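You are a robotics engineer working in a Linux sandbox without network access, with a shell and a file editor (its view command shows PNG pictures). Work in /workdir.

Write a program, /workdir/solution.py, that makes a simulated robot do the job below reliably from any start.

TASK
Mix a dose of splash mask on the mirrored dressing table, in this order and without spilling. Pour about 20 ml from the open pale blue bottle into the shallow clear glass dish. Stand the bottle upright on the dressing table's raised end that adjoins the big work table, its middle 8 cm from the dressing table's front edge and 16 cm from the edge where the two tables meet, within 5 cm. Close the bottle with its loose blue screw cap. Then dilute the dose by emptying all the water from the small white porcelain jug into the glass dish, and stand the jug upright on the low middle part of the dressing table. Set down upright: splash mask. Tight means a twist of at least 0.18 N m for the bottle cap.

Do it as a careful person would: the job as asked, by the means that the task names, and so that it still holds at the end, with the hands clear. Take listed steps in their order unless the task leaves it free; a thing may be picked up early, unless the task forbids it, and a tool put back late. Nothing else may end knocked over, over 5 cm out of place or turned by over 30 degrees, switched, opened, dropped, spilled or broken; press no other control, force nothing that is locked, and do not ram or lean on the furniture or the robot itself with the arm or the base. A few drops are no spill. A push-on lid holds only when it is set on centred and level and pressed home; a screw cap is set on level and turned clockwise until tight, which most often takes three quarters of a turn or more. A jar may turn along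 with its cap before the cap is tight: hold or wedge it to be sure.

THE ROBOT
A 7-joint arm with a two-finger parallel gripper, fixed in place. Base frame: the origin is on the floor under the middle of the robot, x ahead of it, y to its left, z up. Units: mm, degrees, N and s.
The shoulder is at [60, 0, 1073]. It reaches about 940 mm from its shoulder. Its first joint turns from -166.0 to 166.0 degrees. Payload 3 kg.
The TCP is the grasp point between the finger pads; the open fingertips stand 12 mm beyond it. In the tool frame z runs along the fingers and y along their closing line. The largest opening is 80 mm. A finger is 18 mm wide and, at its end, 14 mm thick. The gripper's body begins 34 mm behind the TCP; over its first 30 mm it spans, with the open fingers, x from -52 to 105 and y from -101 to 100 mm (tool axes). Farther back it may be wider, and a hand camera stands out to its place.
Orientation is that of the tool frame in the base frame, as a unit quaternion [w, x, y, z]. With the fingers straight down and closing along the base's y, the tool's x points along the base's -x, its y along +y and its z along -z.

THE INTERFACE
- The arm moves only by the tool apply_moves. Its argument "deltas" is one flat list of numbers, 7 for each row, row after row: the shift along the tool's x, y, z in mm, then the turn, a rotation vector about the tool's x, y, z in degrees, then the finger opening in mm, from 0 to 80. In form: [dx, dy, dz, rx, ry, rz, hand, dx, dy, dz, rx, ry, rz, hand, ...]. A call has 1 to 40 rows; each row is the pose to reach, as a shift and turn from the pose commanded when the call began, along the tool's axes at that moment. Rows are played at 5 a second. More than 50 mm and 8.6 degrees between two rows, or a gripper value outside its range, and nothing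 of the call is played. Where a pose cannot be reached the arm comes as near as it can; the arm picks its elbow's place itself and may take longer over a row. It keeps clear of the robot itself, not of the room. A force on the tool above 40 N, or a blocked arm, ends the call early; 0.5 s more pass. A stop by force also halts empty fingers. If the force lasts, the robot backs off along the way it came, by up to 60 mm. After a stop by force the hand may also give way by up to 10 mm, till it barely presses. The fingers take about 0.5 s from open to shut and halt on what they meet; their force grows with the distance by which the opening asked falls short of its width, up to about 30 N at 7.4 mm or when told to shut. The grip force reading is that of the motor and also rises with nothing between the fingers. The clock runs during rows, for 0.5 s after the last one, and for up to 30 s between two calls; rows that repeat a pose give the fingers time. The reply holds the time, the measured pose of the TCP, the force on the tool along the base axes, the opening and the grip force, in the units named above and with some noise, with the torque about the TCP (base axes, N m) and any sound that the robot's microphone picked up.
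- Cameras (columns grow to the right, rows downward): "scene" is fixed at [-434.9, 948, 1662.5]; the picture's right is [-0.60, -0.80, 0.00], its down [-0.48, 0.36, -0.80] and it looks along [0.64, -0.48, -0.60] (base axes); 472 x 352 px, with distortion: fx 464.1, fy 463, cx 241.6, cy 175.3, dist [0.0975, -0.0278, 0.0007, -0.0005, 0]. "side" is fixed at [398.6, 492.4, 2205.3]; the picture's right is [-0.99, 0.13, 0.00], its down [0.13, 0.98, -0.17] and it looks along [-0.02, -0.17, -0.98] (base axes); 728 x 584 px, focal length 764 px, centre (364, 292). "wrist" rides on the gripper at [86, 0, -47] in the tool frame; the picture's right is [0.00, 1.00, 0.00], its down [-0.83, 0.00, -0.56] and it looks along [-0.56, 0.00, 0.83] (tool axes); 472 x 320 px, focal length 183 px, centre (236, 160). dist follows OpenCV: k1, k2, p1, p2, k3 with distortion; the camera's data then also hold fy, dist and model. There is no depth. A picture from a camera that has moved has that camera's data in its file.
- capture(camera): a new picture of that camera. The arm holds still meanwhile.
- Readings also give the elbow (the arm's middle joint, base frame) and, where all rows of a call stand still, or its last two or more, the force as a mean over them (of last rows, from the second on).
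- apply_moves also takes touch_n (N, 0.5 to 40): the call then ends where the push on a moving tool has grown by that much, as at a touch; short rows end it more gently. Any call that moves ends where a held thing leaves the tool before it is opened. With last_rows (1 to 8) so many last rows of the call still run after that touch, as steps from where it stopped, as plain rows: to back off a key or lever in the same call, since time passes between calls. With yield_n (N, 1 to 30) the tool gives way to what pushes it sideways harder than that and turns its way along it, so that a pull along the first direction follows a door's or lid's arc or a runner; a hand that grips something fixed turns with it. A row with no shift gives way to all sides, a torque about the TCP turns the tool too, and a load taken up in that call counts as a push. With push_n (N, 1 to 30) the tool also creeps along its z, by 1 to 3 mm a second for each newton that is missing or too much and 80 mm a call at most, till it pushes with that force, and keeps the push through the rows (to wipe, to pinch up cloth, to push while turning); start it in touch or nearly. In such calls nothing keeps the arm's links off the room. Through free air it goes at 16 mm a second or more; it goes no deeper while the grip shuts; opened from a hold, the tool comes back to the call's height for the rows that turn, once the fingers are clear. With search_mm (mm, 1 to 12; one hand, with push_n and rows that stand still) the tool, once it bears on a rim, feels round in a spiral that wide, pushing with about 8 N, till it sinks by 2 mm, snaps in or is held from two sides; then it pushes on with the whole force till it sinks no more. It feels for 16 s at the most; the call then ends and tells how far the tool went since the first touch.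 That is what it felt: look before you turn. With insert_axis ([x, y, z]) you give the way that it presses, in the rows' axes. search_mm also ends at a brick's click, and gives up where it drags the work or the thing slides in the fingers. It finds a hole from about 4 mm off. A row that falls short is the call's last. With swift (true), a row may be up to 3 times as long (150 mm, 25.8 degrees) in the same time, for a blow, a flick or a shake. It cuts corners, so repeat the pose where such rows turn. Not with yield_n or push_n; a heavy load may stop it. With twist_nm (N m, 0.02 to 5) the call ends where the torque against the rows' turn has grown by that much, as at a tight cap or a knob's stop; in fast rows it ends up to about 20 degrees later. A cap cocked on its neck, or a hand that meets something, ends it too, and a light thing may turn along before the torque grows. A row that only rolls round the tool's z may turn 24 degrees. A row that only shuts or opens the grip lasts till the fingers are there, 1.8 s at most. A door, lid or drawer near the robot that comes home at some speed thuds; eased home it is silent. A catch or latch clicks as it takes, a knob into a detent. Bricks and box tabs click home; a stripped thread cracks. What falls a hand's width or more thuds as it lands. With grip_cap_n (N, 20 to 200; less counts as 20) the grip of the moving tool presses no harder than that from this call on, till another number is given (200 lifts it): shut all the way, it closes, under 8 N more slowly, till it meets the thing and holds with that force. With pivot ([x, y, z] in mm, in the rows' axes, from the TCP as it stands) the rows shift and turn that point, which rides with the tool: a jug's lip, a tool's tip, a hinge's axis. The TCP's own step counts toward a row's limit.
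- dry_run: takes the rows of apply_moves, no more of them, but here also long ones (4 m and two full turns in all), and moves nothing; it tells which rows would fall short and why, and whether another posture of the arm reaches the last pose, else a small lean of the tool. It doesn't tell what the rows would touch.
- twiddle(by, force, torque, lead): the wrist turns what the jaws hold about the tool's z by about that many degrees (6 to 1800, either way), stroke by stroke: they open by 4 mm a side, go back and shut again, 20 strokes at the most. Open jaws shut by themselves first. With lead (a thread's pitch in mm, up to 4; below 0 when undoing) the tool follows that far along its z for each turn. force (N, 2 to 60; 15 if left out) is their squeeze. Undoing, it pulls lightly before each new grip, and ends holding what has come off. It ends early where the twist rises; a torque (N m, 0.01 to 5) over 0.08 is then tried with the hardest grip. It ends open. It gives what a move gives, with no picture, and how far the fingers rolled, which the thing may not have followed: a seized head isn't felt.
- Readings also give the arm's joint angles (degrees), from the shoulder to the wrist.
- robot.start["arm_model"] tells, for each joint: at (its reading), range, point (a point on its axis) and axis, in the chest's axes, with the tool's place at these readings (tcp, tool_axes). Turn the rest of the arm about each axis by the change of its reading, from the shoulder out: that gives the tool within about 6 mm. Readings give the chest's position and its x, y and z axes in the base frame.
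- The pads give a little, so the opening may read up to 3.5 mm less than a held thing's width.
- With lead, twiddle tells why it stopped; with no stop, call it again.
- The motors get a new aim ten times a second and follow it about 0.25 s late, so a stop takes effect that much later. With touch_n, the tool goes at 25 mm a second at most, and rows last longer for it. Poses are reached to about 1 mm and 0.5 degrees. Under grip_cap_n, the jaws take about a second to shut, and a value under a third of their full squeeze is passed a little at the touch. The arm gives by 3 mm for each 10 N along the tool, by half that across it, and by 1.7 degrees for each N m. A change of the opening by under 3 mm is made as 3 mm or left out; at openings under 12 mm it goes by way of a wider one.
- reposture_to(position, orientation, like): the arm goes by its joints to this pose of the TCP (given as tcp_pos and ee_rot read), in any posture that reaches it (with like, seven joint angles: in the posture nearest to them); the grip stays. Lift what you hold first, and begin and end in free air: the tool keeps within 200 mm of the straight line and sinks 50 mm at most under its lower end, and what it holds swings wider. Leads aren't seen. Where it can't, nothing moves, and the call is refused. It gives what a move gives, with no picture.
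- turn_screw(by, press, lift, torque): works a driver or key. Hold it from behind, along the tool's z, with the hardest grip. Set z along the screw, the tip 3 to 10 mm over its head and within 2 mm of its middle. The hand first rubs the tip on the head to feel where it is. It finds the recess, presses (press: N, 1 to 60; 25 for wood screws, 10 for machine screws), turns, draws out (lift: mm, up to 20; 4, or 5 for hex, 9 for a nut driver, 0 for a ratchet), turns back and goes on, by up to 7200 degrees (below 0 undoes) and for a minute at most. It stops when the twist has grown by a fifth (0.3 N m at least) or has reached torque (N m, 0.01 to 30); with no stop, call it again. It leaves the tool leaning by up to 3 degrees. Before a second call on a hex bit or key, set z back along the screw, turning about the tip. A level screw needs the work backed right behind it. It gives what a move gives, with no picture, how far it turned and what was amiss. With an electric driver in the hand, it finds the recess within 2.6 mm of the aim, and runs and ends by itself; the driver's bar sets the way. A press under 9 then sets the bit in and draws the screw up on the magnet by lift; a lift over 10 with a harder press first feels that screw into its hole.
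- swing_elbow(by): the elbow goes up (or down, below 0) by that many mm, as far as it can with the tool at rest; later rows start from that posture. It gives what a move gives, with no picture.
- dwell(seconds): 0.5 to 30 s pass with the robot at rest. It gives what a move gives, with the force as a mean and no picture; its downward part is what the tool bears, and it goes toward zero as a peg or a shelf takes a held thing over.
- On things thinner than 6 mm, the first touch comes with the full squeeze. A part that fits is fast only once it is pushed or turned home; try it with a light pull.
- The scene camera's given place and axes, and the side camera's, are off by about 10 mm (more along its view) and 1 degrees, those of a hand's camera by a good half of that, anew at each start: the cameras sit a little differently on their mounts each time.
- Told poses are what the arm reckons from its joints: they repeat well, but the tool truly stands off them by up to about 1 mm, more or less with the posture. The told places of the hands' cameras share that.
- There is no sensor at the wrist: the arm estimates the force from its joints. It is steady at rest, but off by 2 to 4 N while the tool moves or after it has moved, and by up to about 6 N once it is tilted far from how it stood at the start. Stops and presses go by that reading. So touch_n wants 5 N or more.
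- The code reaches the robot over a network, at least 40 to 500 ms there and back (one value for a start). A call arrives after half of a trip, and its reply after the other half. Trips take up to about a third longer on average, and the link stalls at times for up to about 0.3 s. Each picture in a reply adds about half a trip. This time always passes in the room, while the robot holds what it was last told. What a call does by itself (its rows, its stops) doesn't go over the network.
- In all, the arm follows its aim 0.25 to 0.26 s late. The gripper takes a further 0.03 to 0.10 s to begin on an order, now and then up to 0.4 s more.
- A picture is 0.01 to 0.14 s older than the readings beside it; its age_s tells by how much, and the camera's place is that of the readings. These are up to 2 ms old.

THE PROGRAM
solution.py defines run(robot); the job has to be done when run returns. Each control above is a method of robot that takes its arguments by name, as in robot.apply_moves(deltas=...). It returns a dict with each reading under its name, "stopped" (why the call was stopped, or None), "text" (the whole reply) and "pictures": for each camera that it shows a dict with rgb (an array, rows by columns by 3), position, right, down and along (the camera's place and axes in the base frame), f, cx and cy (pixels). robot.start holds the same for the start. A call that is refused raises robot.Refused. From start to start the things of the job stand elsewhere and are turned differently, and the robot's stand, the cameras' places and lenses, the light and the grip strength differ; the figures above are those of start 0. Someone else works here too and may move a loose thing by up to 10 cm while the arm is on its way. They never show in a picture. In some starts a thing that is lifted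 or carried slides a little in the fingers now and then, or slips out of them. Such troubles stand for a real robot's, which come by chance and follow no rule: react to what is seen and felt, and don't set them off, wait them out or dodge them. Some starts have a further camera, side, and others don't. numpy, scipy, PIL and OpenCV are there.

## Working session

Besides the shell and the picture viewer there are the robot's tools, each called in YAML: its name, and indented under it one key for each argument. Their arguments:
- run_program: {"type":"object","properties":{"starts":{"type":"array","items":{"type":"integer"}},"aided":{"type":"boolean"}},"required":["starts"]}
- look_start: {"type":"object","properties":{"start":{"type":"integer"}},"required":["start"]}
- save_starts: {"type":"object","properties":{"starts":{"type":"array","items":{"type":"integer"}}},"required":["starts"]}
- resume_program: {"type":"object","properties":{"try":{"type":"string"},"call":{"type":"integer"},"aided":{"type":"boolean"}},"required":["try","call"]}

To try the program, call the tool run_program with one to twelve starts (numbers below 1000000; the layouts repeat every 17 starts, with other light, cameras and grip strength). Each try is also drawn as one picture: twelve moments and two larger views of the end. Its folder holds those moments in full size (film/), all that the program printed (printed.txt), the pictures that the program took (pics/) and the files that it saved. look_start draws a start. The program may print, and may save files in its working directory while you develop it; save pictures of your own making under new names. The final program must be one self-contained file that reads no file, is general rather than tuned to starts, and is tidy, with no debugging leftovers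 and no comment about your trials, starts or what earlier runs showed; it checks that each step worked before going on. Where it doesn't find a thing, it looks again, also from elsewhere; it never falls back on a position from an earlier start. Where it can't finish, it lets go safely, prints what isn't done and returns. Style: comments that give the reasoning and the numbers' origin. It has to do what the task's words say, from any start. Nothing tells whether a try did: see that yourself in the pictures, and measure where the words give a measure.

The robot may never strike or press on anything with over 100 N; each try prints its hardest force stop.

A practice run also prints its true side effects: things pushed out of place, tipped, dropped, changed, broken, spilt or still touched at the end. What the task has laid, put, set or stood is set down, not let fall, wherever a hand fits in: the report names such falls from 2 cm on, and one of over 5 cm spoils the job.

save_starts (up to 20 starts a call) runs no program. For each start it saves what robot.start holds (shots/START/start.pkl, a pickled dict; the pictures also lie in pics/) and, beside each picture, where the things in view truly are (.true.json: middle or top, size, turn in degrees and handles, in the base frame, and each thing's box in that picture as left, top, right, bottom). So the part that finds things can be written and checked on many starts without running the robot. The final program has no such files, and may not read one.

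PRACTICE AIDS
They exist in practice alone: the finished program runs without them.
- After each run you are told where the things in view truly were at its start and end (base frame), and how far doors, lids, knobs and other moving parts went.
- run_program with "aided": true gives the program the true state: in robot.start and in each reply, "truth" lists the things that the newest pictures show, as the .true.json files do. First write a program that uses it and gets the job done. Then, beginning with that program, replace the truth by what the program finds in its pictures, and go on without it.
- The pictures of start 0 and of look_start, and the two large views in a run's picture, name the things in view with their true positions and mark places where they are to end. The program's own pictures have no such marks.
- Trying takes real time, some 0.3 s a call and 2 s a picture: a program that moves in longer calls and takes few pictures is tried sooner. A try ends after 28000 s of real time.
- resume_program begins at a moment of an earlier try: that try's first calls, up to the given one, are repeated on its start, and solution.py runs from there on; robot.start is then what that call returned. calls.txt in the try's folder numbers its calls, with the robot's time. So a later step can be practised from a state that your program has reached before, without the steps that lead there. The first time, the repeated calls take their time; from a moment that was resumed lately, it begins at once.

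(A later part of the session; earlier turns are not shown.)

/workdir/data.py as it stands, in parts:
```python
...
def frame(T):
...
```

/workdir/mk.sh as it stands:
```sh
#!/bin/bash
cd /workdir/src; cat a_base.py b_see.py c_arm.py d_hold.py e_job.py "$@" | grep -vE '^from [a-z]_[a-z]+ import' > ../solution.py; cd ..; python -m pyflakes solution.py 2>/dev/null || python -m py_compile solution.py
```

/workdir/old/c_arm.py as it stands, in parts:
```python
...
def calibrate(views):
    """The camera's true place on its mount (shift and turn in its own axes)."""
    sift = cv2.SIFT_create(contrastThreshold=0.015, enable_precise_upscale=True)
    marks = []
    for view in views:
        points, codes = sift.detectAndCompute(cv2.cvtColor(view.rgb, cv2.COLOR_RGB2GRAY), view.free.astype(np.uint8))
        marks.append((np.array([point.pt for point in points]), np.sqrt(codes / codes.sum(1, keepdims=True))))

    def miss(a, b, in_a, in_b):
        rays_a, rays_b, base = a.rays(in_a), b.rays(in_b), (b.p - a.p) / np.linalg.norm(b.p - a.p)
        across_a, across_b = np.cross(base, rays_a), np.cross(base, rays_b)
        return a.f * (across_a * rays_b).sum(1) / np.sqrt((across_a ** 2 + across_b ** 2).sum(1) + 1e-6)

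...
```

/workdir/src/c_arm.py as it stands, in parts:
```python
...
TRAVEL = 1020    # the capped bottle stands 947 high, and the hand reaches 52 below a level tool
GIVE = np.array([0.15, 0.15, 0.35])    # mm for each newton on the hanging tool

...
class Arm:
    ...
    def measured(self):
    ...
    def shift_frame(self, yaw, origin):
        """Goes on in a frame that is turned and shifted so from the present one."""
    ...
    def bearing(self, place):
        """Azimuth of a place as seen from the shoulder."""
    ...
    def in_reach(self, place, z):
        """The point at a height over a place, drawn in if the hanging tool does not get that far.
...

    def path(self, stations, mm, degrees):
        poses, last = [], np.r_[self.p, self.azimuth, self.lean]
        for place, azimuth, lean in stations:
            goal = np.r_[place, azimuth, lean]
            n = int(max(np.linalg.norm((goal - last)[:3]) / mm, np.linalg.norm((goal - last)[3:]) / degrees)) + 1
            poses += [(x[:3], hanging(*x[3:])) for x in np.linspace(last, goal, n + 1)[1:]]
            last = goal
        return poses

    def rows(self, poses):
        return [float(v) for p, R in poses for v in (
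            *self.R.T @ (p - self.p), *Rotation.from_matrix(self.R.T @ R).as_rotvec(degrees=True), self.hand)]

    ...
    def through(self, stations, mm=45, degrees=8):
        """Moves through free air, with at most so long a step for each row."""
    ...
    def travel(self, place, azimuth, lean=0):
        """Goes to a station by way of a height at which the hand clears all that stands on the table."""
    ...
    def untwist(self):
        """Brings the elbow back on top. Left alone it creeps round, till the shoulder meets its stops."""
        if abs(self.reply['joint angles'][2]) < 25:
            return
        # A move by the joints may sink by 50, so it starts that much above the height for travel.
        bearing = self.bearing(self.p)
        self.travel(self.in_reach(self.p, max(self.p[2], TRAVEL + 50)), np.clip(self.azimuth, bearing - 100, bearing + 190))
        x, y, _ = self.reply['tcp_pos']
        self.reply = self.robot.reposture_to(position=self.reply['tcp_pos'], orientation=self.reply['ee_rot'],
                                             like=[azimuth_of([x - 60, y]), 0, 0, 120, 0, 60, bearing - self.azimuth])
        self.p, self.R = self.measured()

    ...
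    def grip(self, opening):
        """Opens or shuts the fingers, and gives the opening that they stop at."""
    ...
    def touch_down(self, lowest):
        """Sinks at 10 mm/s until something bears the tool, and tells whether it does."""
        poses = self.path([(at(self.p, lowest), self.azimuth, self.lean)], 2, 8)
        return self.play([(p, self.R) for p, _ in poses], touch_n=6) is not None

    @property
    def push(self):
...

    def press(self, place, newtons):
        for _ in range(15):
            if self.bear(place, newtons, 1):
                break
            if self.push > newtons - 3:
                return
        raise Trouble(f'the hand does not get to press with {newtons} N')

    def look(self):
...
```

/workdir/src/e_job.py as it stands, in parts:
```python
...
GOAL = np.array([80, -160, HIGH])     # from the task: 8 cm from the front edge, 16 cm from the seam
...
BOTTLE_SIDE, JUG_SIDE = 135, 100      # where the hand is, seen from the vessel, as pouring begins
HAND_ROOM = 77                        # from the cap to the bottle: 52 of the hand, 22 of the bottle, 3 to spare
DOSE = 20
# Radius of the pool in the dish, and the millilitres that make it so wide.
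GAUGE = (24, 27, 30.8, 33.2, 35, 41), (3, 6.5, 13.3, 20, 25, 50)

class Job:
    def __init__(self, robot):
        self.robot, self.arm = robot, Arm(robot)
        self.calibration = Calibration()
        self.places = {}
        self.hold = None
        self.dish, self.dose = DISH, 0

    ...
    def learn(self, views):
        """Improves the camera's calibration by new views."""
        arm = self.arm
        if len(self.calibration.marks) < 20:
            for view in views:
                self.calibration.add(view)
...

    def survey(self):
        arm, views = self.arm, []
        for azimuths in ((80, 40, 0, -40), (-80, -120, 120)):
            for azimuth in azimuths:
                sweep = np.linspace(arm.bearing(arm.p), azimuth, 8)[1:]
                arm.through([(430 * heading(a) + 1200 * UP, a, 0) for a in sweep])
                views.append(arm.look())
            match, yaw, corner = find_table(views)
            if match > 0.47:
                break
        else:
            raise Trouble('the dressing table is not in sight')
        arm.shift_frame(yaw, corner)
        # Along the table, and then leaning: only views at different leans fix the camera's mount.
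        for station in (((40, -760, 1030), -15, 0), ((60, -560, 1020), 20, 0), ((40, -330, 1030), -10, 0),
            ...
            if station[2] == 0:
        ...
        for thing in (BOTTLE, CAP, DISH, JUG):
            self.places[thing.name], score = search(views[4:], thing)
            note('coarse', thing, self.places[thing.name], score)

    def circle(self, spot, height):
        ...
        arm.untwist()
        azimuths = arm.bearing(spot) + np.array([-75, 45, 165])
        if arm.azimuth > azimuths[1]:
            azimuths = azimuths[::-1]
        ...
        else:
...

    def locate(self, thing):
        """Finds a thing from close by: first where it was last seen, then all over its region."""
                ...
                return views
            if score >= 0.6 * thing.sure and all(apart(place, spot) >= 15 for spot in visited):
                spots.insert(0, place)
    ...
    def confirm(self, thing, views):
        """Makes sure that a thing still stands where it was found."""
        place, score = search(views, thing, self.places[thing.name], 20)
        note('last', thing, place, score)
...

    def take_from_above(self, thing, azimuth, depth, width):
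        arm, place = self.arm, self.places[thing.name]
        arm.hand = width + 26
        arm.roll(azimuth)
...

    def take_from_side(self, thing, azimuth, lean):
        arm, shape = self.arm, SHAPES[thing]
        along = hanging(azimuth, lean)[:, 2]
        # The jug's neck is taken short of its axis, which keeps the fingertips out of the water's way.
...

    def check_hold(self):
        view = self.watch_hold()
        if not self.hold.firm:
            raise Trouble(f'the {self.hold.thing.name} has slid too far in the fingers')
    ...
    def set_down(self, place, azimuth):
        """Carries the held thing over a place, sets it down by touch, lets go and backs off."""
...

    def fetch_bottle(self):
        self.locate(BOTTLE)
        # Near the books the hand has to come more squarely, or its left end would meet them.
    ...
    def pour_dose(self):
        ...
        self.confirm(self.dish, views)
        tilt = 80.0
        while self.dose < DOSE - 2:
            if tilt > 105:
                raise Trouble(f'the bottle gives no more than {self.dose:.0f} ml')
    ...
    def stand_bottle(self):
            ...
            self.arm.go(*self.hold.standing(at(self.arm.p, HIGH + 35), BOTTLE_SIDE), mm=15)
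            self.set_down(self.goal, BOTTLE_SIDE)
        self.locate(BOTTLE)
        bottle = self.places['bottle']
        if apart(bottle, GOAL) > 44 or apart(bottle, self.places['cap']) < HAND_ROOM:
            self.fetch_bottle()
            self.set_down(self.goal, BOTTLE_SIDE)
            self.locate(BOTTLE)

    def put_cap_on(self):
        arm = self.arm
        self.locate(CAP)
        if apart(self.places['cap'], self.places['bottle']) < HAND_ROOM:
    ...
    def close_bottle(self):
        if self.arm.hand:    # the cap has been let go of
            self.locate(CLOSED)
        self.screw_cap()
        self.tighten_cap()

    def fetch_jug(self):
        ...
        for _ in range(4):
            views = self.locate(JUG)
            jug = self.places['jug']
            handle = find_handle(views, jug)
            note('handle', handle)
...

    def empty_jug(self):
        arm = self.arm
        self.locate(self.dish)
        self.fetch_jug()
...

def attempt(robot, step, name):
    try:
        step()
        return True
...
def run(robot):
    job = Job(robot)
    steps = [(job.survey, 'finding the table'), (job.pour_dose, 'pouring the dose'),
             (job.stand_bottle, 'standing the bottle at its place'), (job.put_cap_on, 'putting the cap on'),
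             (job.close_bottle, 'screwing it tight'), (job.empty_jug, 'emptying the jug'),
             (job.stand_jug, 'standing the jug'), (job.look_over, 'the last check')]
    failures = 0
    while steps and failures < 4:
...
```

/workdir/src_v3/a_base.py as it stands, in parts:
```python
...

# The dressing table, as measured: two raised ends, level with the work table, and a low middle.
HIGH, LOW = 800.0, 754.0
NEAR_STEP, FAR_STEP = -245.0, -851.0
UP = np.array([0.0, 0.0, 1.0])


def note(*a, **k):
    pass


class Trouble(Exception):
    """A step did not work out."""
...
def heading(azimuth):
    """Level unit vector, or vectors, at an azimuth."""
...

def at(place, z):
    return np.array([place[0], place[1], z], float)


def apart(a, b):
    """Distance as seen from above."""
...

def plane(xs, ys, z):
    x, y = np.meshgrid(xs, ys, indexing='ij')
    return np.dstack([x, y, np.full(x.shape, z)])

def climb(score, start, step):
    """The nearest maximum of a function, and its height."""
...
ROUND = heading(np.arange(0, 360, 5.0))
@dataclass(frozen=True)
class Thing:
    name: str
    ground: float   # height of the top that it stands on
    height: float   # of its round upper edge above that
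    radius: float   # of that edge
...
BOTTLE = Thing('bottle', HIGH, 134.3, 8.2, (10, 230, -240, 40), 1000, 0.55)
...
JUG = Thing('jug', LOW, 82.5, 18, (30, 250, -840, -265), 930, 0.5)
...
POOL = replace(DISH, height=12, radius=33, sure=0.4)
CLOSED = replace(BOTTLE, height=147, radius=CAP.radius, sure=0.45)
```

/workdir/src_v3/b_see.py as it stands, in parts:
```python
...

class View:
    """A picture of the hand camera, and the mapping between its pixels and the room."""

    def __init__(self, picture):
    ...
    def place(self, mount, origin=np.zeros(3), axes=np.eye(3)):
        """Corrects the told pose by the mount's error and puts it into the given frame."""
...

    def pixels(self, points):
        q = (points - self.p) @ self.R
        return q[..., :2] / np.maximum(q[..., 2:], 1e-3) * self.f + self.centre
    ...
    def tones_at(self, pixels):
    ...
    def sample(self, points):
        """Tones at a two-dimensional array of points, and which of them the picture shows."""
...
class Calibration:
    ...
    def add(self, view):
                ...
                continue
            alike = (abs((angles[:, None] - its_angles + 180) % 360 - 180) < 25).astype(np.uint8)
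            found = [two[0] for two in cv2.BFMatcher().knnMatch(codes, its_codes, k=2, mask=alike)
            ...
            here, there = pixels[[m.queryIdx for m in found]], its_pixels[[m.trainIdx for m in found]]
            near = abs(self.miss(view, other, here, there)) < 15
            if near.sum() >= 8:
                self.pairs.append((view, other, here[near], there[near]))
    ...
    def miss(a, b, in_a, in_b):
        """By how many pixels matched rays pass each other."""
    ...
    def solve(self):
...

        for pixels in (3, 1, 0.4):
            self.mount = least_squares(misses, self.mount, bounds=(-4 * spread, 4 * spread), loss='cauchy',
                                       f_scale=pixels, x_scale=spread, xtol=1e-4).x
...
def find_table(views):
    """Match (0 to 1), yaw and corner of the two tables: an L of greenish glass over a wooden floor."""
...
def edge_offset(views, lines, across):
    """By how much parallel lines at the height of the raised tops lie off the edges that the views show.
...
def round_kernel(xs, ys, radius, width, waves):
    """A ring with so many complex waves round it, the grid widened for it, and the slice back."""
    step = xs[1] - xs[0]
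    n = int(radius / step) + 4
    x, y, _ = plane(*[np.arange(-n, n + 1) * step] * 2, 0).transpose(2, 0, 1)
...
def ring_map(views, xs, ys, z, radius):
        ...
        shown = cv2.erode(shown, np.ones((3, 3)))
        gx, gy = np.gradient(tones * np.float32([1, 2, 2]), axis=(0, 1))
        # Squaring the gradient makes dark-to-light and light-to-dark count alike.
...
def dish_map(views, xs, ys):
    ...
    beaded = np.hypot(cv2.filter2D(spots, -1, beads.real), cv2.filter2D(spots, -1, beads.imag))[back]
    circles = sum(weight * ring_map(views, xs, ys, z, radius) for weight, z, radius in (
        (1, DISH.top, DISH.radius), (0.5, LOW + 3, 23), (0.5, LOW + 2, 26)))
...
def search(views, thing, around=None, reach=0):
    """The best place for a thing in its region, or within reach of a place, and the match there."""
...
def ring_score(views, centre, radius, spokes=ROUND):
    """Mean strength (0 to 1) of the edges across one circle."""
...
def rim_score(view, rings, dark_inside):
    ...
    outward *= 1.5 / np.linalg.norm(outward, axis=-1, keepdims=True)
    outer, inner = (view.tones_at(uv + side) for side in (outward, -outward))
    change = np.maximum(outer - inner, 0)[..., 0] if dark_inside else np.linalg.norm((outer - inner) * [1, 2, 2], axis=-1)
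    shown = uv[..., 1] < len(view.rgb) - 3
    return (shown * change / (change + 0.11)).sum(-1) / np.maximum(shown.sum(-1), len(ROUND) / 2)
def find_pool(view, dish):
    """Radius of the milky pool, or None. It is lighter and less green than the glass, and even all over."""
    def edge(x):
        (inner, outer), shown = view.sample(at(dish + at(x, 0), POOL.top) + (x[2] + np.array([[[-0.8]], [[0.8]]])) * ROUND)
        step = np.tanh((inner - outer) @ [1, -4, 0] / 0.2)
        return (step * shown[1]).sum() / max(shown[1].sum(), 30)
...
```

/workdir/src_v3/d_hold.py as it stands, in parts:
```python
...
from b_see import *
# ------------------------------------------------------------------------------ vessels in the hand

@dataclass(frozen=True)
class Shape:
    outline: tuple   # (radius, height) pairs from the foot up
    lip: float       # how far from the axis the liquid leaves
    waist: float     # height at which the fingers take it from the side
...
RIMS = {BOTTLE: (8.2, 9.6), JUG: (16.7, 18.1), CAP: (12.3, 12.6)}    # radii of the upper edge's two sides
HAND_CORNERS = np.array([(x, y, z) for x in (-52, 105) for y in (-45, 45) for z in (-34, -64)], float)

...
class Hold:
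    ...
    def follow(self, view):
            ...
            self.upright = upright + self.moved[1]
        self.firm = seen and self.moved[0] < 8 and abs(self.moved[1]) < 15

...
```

```bash
cd /workdir; cp -r src src_v4; python - <<'EOF'
def sub(path, old, new):
    s=open(path).read(); assert s.count(old)==1,(path,old,s.count(old)); open(path,'w').write(s.replace(old,new))
A,B,C,D,E=['src/'+n for n in ('a_base.py','b_see.py','c_arm.py','d_hold.py','e_job.py')]

sub(A,'''# The dressing table, as measured: two raised ends, level with the work table, and a low middle.
HIGH, LOW = 800.0, 754.0
NEAR_STEP, FAR_STEP = -245.0, -851.0
''','''# The dressing table, as measured: two raised ends, level with the work table, and a low middle.
HIGH, LOW = 800.0, 754.0
NEAR_STEP, FAR_STEP = -245.0, -851.0    # y of the steps between them
''')
sub(A,'''def at(place, z):
''','''def at(place, z):
    """The point at a height over a place."""
''')
sub(A,'''def plane(xs, ys, z):
''','''def plane(xs, ys, z):
    """A level grid of points."""
''')
sub(A,'''class Thing:
    name: str
''','''class Thing:
    """A thing of the job. Each is found by its round upper edge, whose size is measured."""
    name: str
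''')
sub(A,'''CLOSED = replace(BOTTLE''','''# Screwed home, the cap stands 13 over the bottle's mouth.
CLOSED = replace(BOTTLE''')

sub(B,'''    def pixels(self, points):
''','''    def pixels(self, points):
''')
sub(B,'''            alike = (abs(''','''            # In the redrawn pictures a feature keeps its direction.
            alike = (abs(''')
sub(B,'''            near = abs(self.miss(view, other, here, there)) < 15
''','''            near = abs(self.miss(view, other, here, there)) < 15    # more than the mount's error explains
''')
sub(B,'''        for pixels in (3, 1, 0.4):
''','''        for pixels in (3, 1, 0.4):    # ever stricter, so that false matches drop out
''')
sub(B,'''    step = xs[1] - xs[0]
    beads, wide''','''    step = xs[1] - xs[0]
    beads, wide''')
sub(B,'''    circles = sum(weight''','''    # The foot shows as two circles, 23 and 26 in radius, which are fainter than the rim.
    circles = sum(weight''')

sub(C,'''GIVE = np.array([0.15, 0.15, 0.35])    # mm for each newton on the hanging tool''',
      '''GIVE = np.array([0.15, 0.15, 0.35])    # mm for each newton on the hanging tool: the arm's give, and the pads\'''')
sub(C,'''    def path(self, stations, mm, degrees):
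''','''    def path(self, stations, mm, degrees):
        """Poses on straight lines through the stations, at most so far apart."""
''')
sub(C,'''    def rows(self, poses):
''','''    def rows(self, poses):
        """Poses as apply_moves takes them."""
''')
sub(C,'''        """Sinks at 10 mm/s until something bears the tool, and tells whether it does."""
''','''        """Sinks at 10 mm/s until something bears the tool, and tells whether it does.

        A touch is 6 N, since the force reading is off by up to 4 N while the tool moves.
        """
''')
sub(C,'''    def press(self, place, newtons):
''','''    def press(self, place, newtons):
        """Bears down on a place, step by step, until the push is there."""
''')

sub(D,'''class Shape:
''','''class Shape:
    """Measured form of a vessel that is poured from."""
''')
sub(D,'''HAND_CORNERS =''','''# The gripper's body in the tool's frame, without the fingers' slides.
HAND_CORNERS =''')
sub(D,'''        self.firm = seen and''','''        # Beyond these, the thing is better set down and taken anew.
        self.firm = seen and''')

sub(E,'''DOSE = 20
# Radius of the pool in the dish, and the millilitres that make it so wide.
''','''DOSE = 20                             # ml, from the task
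# The dish is the measuring cup: radii of a pool in it, and the millilitres that make it so wide.
''')
sub(E,'''        self.places = {}
''','''        self.overview = []
        self.places = {}
''')
sub(E,'''        if len(self.calibration.marks) < 20:
''','''        if len(self.calibration.marks) < 20:    # more add time, but no accuracy
''')
sub(E,'''    def survey(self):
        arm, views = self.arm, []
        for azimuths in ((80, 40, 0, -40), (-80, -120, 120)):
            for azimuth in azimuths:
                sweep = np.linspace(arm.bearing(arm.p), azimuth, 8)[1:]
                arm.through([(430 * heading(a) + 1200 * UP, a, 0) for a in sweep])
                views.append(arm.look())
            match, yaw, corner = find_table(views)
            if match > 0.47:
                break
        else:
            raise Trouble('the dressing table is not in sight')
        arm.shift_frame(yaw, corner)
''','''    def look_round(self):
        """Looks for the tables from high up, first ahead and then to the sides, and goes on in their frame."""
        arm = self.arm
        for azimuths in ((80, 40, 0, -40), (-80, -120, 120)):
            for azimuth in azimuths:
                sweep = np.linspace(arm.bearing(arm.p), azimuth, 8)[1:]
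                arm.through([(430 * heading(a) + 1200 * UP, a, 0) for a in sweep])
                self.overview.append(arm.look())
            match, yaw, corner = find_table(self.overview)
            if match > 0.47:
                return arm.shift_frame(yaw, corner)
        raise Trouble('the dressing table is not in sight')

    def survey(self):
        """Calibrates the camera, makes the table's frame exact and finds the things roughly."""
        arm, near = self.arm, []
''')
sub(E,'''            views.append(arm.look())
        self.learn(views)
        for _ in range(2):
''','''            near.append(arm.look())
        views = self.overview + near
        self.learn(views)
        for _ in range(2):
''')
sub(E,'''            self.places[thing.name], score = search(views[4:], thing)
            note('coarse', thing, self.places[thing.name], score)
''','''            self.places[thing.name] = search(near, thing)[0]
            note('coarse', thing, self.places[thing.name], 0)
''')
sub(E,'''        azimuths = arm.bearing(spot) + np.array([-75, 45, 165])
''','''        azimuths = arm.bearing(spot) + np.array([-75, 45, 165])    # about the middle of the last joint's range
''')
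sub(E,'''            if score >= 0.6 * thing.sure and''','''            # Anything like it gets a look from right above.
            if score >= 0.6 * thing.sure and''')
sub(E,'''        """Makes sure that a thing still stands where it was found."""
''','''        """Makes sure that a thing still stands where it was found. Such slanting views match less well."""
''')
sub(E,'''    def take_from_above(self, thing, azimuth, depth, width):
''','''    def take_from_above(self, thing, azimuth, depth, width):
        """Takes a thing so deep under its top, where it is so wide."""
''')
sub(E,'''    def take_from_side(self, thing, azimuth, lean):
''','''    def take_from_side(self, thing, azimuth, lean):
        """Takes a vessel for pouring, and lifts it over the jars and the dish."""
''')
sub(E,'''    def check_hold(self):
''','''    def check_hold(self):
        """Like watch_hold, where the work can only go on with a good grip."""
''')
sub(E,'''    def fetch_bottle(self):
''','''    def fetch_bottle(self):
''')
sub(E,'''        tilt = 80.0
        while self.dose < DOSE - 2:
''','''        tilt = 80.0    # short of where a well filled bottle begins to run
        while self.dose < DOSE - 2:    # the smallest dip would add more than is missing then
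''')
sub(E,'''            self.set_down(self.goal, BOTTLE_SIDE)
            self.locate(BOTTLE)

''','''            self.set_down(self.goal, BOTTLE_SIDE)
            self.locate(BOTTLE)
        self.check_bottle()

    def check_bottle(self):
        if apart(self.places['bottle'], GOAL) > 48:    # the task allows 50
            raise Trouble('the bottle is not at its place')

''')
sub(E,'''        self.locate(CLOSED)
        if apart(self.places['bottle'], GOAL) > 48:
            raise Trouble('the bottle is not at its place')
''','''        """Sees that the closed bottle is still at its place, and takes the hand away."""
        self.locate(CLOSED)
        self.check_bottle()
''')
sub(E,'''        self.locate(JUG)

    def look_over''','''        self.locate(JUG)    # its rim shows as a circle at that height only if it stands upright

    def look_over''')
sub(E,'''    def put_cap_on(self):
''','''    def put_cap_on(self):
        """Sets the cap on the neck and keeps hold of it, with the wrist wound back for screwing."""
''')
sub(E,'''    def empty_jug(self):
''','''    def empty_jug(self):
        """Tilts the jug well past the last drop, and checks that the pool has grown."""
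''')
sub(E,'''def attempt(robot, step, name):
''','''def attempt(robot, step, name):
    """Runs a step and tells whether it worked."""
''')
sub(E,'''    steps = [(job.survey, 'finding the table'), (job.pour_dose, 'pouring the dose'),
             (job.stand_bottle, 'standing the bottle at its place'), (job.put_cap_on, 'putting the cap on'),
             (job.close_bottle, 'screwing it tight'), (job.empty_jug, 'emptying the jug'),
             (job.stand_jug, 'standing the jug'), (job.look_over, 'the last check')]
''','''    steps = [(job.look_round, 'finding the table'), (job.survey, 'finding the things'),
             (job.pour_dose, 'pouring the dose'), (job.stand_bottle, 'standing the bottle at its place'),
             (job.put_cap_on, 'putting the cap on'), (job.close_bottle, 'screwing it tight'),
             (job.empty_jug, 'emptying the jug'), (job.stand_jug, 'standing the jug'),
             (job.look_over, 'the last check')]
''')
EOF
cat > final.py <<'EOF'
import re
s='\n\n'.join(open('src/'+n).read() for n in ('a_base.py','b_see.py','c_arm.py','d_hold.py','e_job.py'))
s=s.replace("def note(*a, **k):\n    pass\n","")
s='\n'.join(l for l in s.split('\n') if not re.match(r'from [a-z]_[a-z]+ import|\s*note\(',l) and not l.endswith('# dev'))
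s=re.sub(r'\n{4,}','\n\n\n',s).rstrip()+'\n'
open('solution.py','w').write(s)
EOF
python final.py; python -m py_compile solution.py; python -m pyflakes solution.py; wc solution.py; awk 'length>120{print FILENAME": "FNR": "length}' solution.py; grep -n -iE 'note|truth|start|trial|\brun' solution.py; python dips.py '03[3-7]*' | cut -c1-150
```

```text
 1122  7066 54543 solution.py
solution.py: 158: 123
solution.py: 241: 122
solution.py: 250: 122
solution.py: 353: 122
solution.py: 361: 123
solution.py: 368: 123
solution.py: 481: 122
solution.py: 506: 124
solution.py: 652: 122
solution.py: 765: 125
4:floor under the corner where the front edge meets the work table, x runs toward the wall and y
57:def climb(score, start, step):
59:    start = np.asarray(start, float)
60:    simplex = start + np.eye(len(start) + 1, len(start)) * step
61:    result = minimize(lambda x: -score(x), start, method='Nelder-Mead',
366:    start = max(((x, y, r) for x in range(-8, 9, 2) for y in range(-8, 9, 2) for r in np.arange(24, 44.0)), key=edge)
367:    (x, y, radius), clear = climb(edge, start, 0.5)
394:        self.robot, self.reply = robot, robot.start
504:        # A move by the joints may sink by 50, so it starts that much above the height for travel.
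515:        The arm takes no notice of a step under a millimetre, so each correction starts from above.
603:        start = shifts[self.match(view, self.rim + shifts[:, None, None]).argmax()]
604:        self.shift, self.clear = climb(lambda x: self.match(view, (self.rim + x)[None])[0], start, 0.3)
911:        tilt = 80.0    # short of where a well filled bottle begins to run
1044:            start = (handle + swing / 2 - middle + 90) % 180 + middle - 90 - swing / 2
1045:            self.take_from_above(JUG, start, 6.5, 36.5)
1047:            arm.through([self.hold.standing(at(spot, LOW + 10), start) for spot in ((70, jug[1]), STAGE)], mm=15)
1049:            self.set_down(STAGE, start + swing)
1096:    """Runs a step and tells whether it worked."""
1105:def run(robot):
033_start16 79.9 | 81.5°>6.0 | 83.0°>8.5 | 84.8°>14.4 | 85.6°>19.7  t=2.5
033_start34 82.6 | 84.5°>7.0 | 85.7°>12.3 | 87.0°>16.8 | 87.2°>18.9  t=2.6
033_start35 83.1 | 84.3°>3.0 | 86.2°>10.9 | 87.4°>16.3 | 88.1°>20.4  t=2.0
033_start36 81.3 | 83.1°>6.4 | 84.5°>11.7 | 85.8°>16.8 | 86.0°>19.1  t=2.1
033_start37 81.8 | 83.1°>6.7 | 84.8°>11.5 | 85.9°>17.5 | 86.3°>21.3  t=2.0
033_start38 84.5 | 86.0°>7.6 | 87.8°>13.3 | 88.5°>17.6 | 88.8°>21.8  t=1.9
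034_start16 80.2 | 81.7°>5.9 | 83.1°>12.5 | 84.6°>19.8  t=2.4
034_start39 81.7 | 83.1°>5.9 | 84.6°>8.9 | 86.3°>14.4 | 86.9°>21.8  t=2.4
034_start40 81.4 | 83.3°>6.1 | 84.5°>9.5 | 86.1°>16.7 | 86.1°>19.3*  t=2.6
034_start41 81.4 | 83.0°>7.7 | 84.4°>12.4 | 85.7°>18.1 | 86.0°>22.4  t=2.1
034_start42 86.0 | 87.2°>7.4 | 88.9°>12.5 | 90.1°>19.7  t=1.9
034_start43 84.6 | 86.1°>9.7 | 87.5°>15.6 | 88.1°>19.8  t=2.0
034_start44 80.0 | 81.3°>8.0 | 83.1°>11.8 | 84.2°>15.7 | 84.6°>22.0  t=2.7
034_start45 85.7 | 87.6°>7.9 | 88.8°>13.8 | 85.9°>13.8* | 88.8°>20.4  t=2.7
034_start46 85.9 | 87.4°>7.9 | 88.9°>11.8 | 88.5°>15.3* | 89.4°>20.7  t=1.8
034_start47 84.4 | 86.1°>6.5 | 87.6°>11.6 | 89.0°>18.3 | 89.0°>21.5  t=1.8
034_start48 85.8 | 87.5°>9.6 | 88.9°>16.1 | 89.4°>23.5  t=2.2
034_start49 85.9 | 87.1°>6.8 | 88.9°>12.5 | 89.9°>19.3  t=1.8
035_start16 81.7 | 83.1°>10.6 | 84.5°>16.0 | 84.8°>17.0 | 84.6°>19.0  t=2.4
035_start50 85.9 | 87.5°>6.6 | 89.3°>12.4 | 89.9°>16.2 | 90.3°>20.0  t=2.8
035_start51 81.7 | 82.9°>9.6 | 84.6°>16.2 | 84.1°>17.4* | 83.9°>17.4 | 83.8°>17.1 | 84.1°>17.8 | 84.1°>18.0 | 84.3°>18.4  t=2.0
035_start52 86.1 | 87.6°>7.5 | 89.4°>11.9 | 90.1°>15.8 | 90.5°>19.3  t=1.7
036_start1 84.5 | 86.0°>10.6 | 87.7°>18.4  t=2.5
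036_start2 83.3 | 84.6°>8.2 | 86.0°>13.9 | 86.8°>20.0  t=2.1
036_start3 82.8 | 84.5°>8.8 | 85.9°>13.5 | 87.0°>20.4  t=2.7
036_start5 83.0 | 84.6°>10.4 | 86.0°>15.5 | 86.3°>19.1  t=2.3
037_start1 84.4 | 85.7°>11.4 | 87.1°>16.7 | 87.3°>19.7  t=2.6
037_start10 83.0 | 84.6°>6.4 | 85.9°>10.4 | 87.4°>16.6 | 87.3°>16.7 | 84.1°>16.7* | 86.4°>20.6  t=2.4
037_start5 81.4 | 82.9°>5.9 | 84.6°>10.1 | 85.9°>14.8 | 86.5°>19.3  t=2.3
037_start7 81.2 | 82.9°>8.5 | 84.6°>13.9 | 85.2°>17.3 | 85.3°>17.5 | 85.6°>18.1  t=2.4
python3.13: No module named pyflakes
```

```bash
cd /workdir; awk 'length>120{print FNR": "$0}' solution.py; python - <<'EOF'
import ast,collections
src=open('solution.py').read(); t=ast.parse(src)
loads=collections.Counter(); 
for n in ast.walk(t):
    if isinstance(n,ast.Name) and isinstance(n.ctx,ast.Load): loads[n.id]+=1
    if isinstance(n,ast.Attribute) and isinstance(n.ctx,ast.Load): loads[n.attr]+=1
for n in ast.walk(t):
    if isinstance(n,(ast.FunctionDef,ast.ClassDef)) and not loads[n.name] and n.name!='__init__': print('unused def',n.name)
    if isinstance(n,ast.Attribute) and isinstance(n.ctx,ast.Store) and not loads[n.attr]: print('unused attr',n.attr)
    if isinstance(n,ast.alias) and not loads[n.asname or n.name]: print('unused import',n.name)
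    if isinstance(n,ast.FunctionDef):
        l={m.id for m in ast.walk(n) if isinstance(m,ast.Name) and isinstance(m.ctx,ast.Load)}
        for m in ast.walk(n):
            if isinstance(m,ast.Name) and isinstance(m.ctx,ast.Store) and m.id not in l and m.id!='_': print('unused local',n.name,m.id)
        for a in n.args.args:
            if a.arg not in l: print('unused arg',n.name,a.arg)
for n in t.body:
    if isinstance(n,ast.Assign):
        for m in ast.walk(n):
            if isinstance(m,ast.Name) and isinstance(m.ctx,ast.Store) and not loads[m.id]: print('unused global',m.id)
EOF
```

```text
158:         points, codes = cv2.SIFT_create(contrastThreshold=0.015, enable_precise_upscale=True).detectAndCompute(grey, shown)
241:             sharp = sharp + np.linalg.norm((np.tanh((one - other) * [1, 2, 2] / 0.06) * shown[..., None]).mean(1), axis=1)
250:     y = edge_offset(views, [((-320, 0), (-10, 0))] + [((10, y), (140, y)) for y in (0, NEAR_STEP, FAR_STEP)], heading(90))
353:     change = np.maximum(outer - inner, 0)[..., 0] if dark_inside else np.linalg.norm((outer - inner) * [1, 2, 2], axis=-1)
361:         (inner, outer), shown = view.sample(at(dish + at(x, 0), POOL.top) + (x[2] + np.array([[[-0.8]], [[0.8]]])) * ROUND)
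368:     tones, shown = view.sample(at(dish + [x, y, 0], POOL.top) + np.linspace(0.55, 0.85, 6)[:, None, None] * radius * ROUND)
481:         self.through([(place, self.azimuth if azimuth is None else azimuth, self.lean if lean is None else lean)], **pace)
506:         self.travel(self.in_reach(self.p, max(self.p[2], TRAVEL + 50)), np.clip(self.azimuth, bearing - 100, bearing + 190))
652:         hull = np.concatenate([r * ROUND[::6] + h * UP for r, h in shape.outline] + [[[shape.lip, 0, self.thing.height]]])
765:                     place = at(climb(lambda x: ring_score(views, x, thing.radius), at(place, thing.top), 1)[0], thing.ground)
unused def run
```

```bash
cd /workdir; python - <<'EOF'
def sub(path, old, new):
    s=open(path).read(); assert s.count(old)==1,(path,old,s.count(old)); open(path,'w').write(s.replace(old,new))
A,B,C,D,E=['src/'+n for n in ('a_base.py','b_see.py','c_arm.py','d_hold.py','e_job.py')]
sub(B,'''        points, codes = cv2.SIFT_create(contrastThreshold=0.015, enable_precise_upscale=True).detectAndCompute(grey, shown)
''','''        sift = cv2.SIFT_create(contrastThreshold=0.015, enable_precise_upscale=True)
        points, codes = sift.detectAndCompute(grey, shown)
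''')
sub(B,'''            sharp = sharp + np.linalg.norm((np.tanh((one - other) * [1, 2, 2] / 0.06) * shown[..., None]).mean(1), axis=1)
''','''            change = np.tanh((one - other) * WEIGHTS / 0.06) * shown[..., None]
            sharp = sharp + np.linalg.norm(change.mean(1), axis=1)
''')
sub(B,'''    y = edge_offset(views, [((-320, 0), (-10, 0))] + [((10, y), (140, y)) for y in (0, NEAR_STEP, FAR_STEP)], heading(90))
''','''    crosswise = [((-320, 0), (-10, 0))] + [((10, y), (140, y)) for y in (0, NEAR_STEP, FAR_STEP)]
    y = edge_offset(views, crosswise, heading(90))
''')
sub(B,'''    outer, inner = (view.tones_at(uv + side) for side in (outward, -outward))
    change = np.maximum(outer - inner, 0)[..., 0] if dark_inside else np.linalg.norm((outer - inner) * [1, 2, 2], axis=-1)
''','''    step = view.tones_at(uv + outward) - view.tones_at(uv - outward)
    change = np.maximum(step[..., 0], 0) if dark_inside else np.linalg.norm(step * WEIGHTS, axis=-1)
''')
sub(B,'''    def edge(x):
        (inner, outer), shown = view.sample(at(dish + at(x, 0), POOL.top) + (x[2] + np.array([[[-0.8]], [[0.8]]])) * ROUND)
''','''    def circles(shift, radii):
        return view.sample(at(dish + at(shift, 0), POOL.top) + np.multiply.outer(radii, ROUND))

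    def edge(x):
        (inner, outer), shown = circles(x, [x[2] - 0.8, x[2] + 0.8])
''')
sub(B,'''    tones, shown = view.sample(at(dish + [x, y, 0], POOL.top) + np.linspace(0.55, 0.85, 6)[:, None, None] * radius * ROUND)
''','''    tones, shown = circles((x, y), np.linspace(0.55, 0.85, 6) * radius)
''')
s=open(B).read()
s=s.replace('np.float32([1, 2, 2])','WEIGHTS').replace('* [1, 2, 2]','* WEIGHTS')
s=s.replace('''seeing

class View:''','''seeing

WEIGHTS = np.float32([1, 2, 2])    # of a view's three tones: at an edge, colour changes half as much as brightness


class View:''')
open(B,'w').write(s)
sub(C,'''        self.through([(place, self.azimuth if azimuth is None else azimuth, self.lean if lean is None else lean)], **pace)
''','''        station = place, self.azimuth if azimuth is None else azimuth, self.lean if lean is None else lean
        self.through([station], **pace)
''')
sub(C,'''        bearing = self.bearing(self.p)
        self.travel(self.in_reach(self.p, max(self.p[2], TRAVEL + 50)), np.clip(self.azimuth, bearing - 100, bearing + 190))
''','''        above, bearing = self.in_reach(self.p, max(self.p[2], TRAVEL + 50)), self.bearing(self.p)
        self.travel(above, np.clip(self.azimuth, bearing - 100, bearing + 190))
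''')
sub(D,'''        hull = np.concatenate([r * ROUND[::6] + h * UP for r, h in shape.outline] + [[[shape.lip, 0, self.thing.height]]])
''','''        hull = np.vstack([r * ROUND[::6] + h * UP for r, h in shape.outline] + [[shape.lip, 0, self.thing.height]])
''')
sub(D,'''vessels in the hand

@dataclass''','''vessels in the hand


@dataclass''')
sub(E,'''                    place = at(climb(lambda x: ring_score(views, x, thing.radius), at(place, thing.top), 1)[0], thing.ground)
                self.places[thing.name] = place
                note('fine', thing, place, score)
''','''                    place = climb(lambda x: ring_score(views, x, thing.radius), at(place, thing.top), 1)[0]
                self.places[thing.name] = at(place, thing.ground)
                note('fine', thing, place, score)
''')
EOF
python final.py; python -m py_compile solution.py; awk 'length>120{print FNR": "$0}' solution.py; grep -n WEIGHTS solution.py; sed -n 1,110p solution.py; sed -n '/^# -* moving/,+12p' solution.py
```

```text
97:WEIGHTS = np.float32([1, 2, 2])    # of a view's three tones: at an edge, colour changes half as much as brightness
245:            change = np.tanh((one - other) * WEIGHTS / 0.06) * shown[..., None]
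282:        gx, gy = np.gradient(tones * WEIGHTS, axis=(0, 1))
327:        change = np.linalg.norm((outer - inner) * WEIGHTS, axis=1)
347:            (view.sample(points + 4.5 * side)[0] - view.sample(points + 2 * side)[0]) * WEIGHTS, axis=2)
359:    change = np.maximum(step[..., 0], 0) if dark_inside else np.linalg.norm(step * WEIGHTS, axis=-1)
"""Mixes a dose of splash mask on the mirrored dressing table.

Everything is found with the hand camera and planned in the table's frame: the origin is on the
floor under the corner where the front edge meets the work table, x runs toward the wall and y
toward the work table. Azimuths count anticlockwise from x. Units are mm, degrees and N.
"""
from copy import copy
from dataclasses import dataclass, replace

import cv2
import numpy as np
from scipy.ndimage import gaussian_filter1d
from scipy.optimize import least_squares, minimize
from scipy.spatial.transform import Rotation

# The dressing table, as measured: two raised ends, level with the work table, and a low middle.
HIGH, LOW = 800.0, 754.0
NEAR_STEP, FAR_STEP = -245.0, -851.0    # y of the steps between them
UP = np.array([0.0, 0.0, 1.0])


class Trouble(Exception):
    """A step did not work out."""


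def turn(vector):
    """Rotation matrix of a rotation vector in degrees."""
    return Rotation.from_rotvec(np.asarray(vector, float), degrees=True).as_matrix()


def heading(azimuth):
    """Level unit vector, or vectors, at an azimuth."""
    a = np.radians(azimuth)
    return np.stack([np.cos(a), np.sin(a), np.zeros_like(a)], -1)


def azimuth_of(vector):
    return np.degrees(np.arctan2(vector[1], vector[0]))


def at(place, z):
    """The point at a height over a place."""
    return np.array([place[0], place[1], z], float)


def apart(a, b):
    """Distance as seen from above."""
    return np.hypot(a[0] - b[0], a[1] - b[1])


def plane(xs, ys, z):
    """A level grid of points."""
    x, y = np.meshgrid(xs, ys, indexing='ij')
    return np.dstack([x, y, np.full(x.shape, z)])


def climb(score, start, step):
    """The nearest maximum of a function, and its height."""
    start = np.asarray(start, float)
    simplex = start + np.eye(len(start) + 1, len(start)) * step
    result = minimize(lambda x: -score(x), start, method='Nelder-Mead',
                      options=dict(initial_simplex=simplex, xatol=0.03, fatol=1e-3))
    return result.x, -result.fun


ROUND = heading(np.arange(0, 360, 5.0))


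@dataclass(frozen=True)
class Thing:
    """A thing of the job. Each is found by its round upper edge, whose size is measured."""
    name: str
    ground: float   # height of the top that it stands on
    height: float   # of its round upper edge above that
    radius: float   # of that edge
    region: tuple   # x from, x to, y from, y to: the part of that top which is free to stand on
    hover: float    # height of the TCP for a close look: the fingers clear whatever stands near
    sure: float     # a match this good is the thing: midway between its score and the clutter's

    @property
    def top(self):
        return self.ground + self.height


BOTTLE = Thing('bottle', HIGH, 134.3, 8.2, (10, 230, -240, 40), 1000, 0.55)
CAP = Thing('cap', HIGH, 30, 12.5, (5, 230, -240, 40), 965, 0.52)
DISH = Thing('dish', LOW, 30.5, 42.5, (35, 240, -830, -275), 935, 0.08)
JUG = Thing('jug', LOW, 82.5, 18, (30, 250, -840, -265), 930, 0.5)
# Once there is a pool in the dish, that is the easier thing to see.
POOL = replace(DISH, height=12, radius=33, sure=0.4)
# Screwed home, the cap stands 13 over the bottle's mouth.
CLOSED = replace(BOTTLE, height=147, radius=CAP.radius, sure=0.45)


# ---------------------------------------------------------------------------------------- seeing

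WEIGHTS = np.float32([1, 2, 2])    # of a view's three tones: at an edge, colour changes half as much as brightness


class View:
    """A picture of the hand camera, and the mapping between its pixels and the room."""

    def __init__(self, picture):
        self.rgb = picture['rgb']
        self.f = picture['f']
        self.centre = np.array([picture['cx'], picture['cy']]) - 0.5
        u, _, vt = np.linalg.svd(np.array([picture['right'], picture['down'], picture['along']]).T)
        self.told = np.array(picture['position'], float), u @ vt
        self.p, self.R = self.told
        # Brightness, green less red and blue less green. As logarithms, their differences
# ---------------------------------------------------------------------------------------- moving

SHOULDER = np.array([60, 0, 1073.0])
TRAVEL = 1020    # the capped bottle stands 947 high, and the hand reaches 52 below a level tool
GIVE = np.array([0.15, 0.15, 0.35])    # mm for each newton on the hanging tool: the arm's give, and the pads'


def hanging(azimuth, lean=0):
    """Axes of the tool. Without lean the fingers point down and the camera looks toward the azimuth.

    A lean swings the fingers away from the azimuth, till at 90 they are level with the camera on
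    top. The closing line is always level.
    """
```

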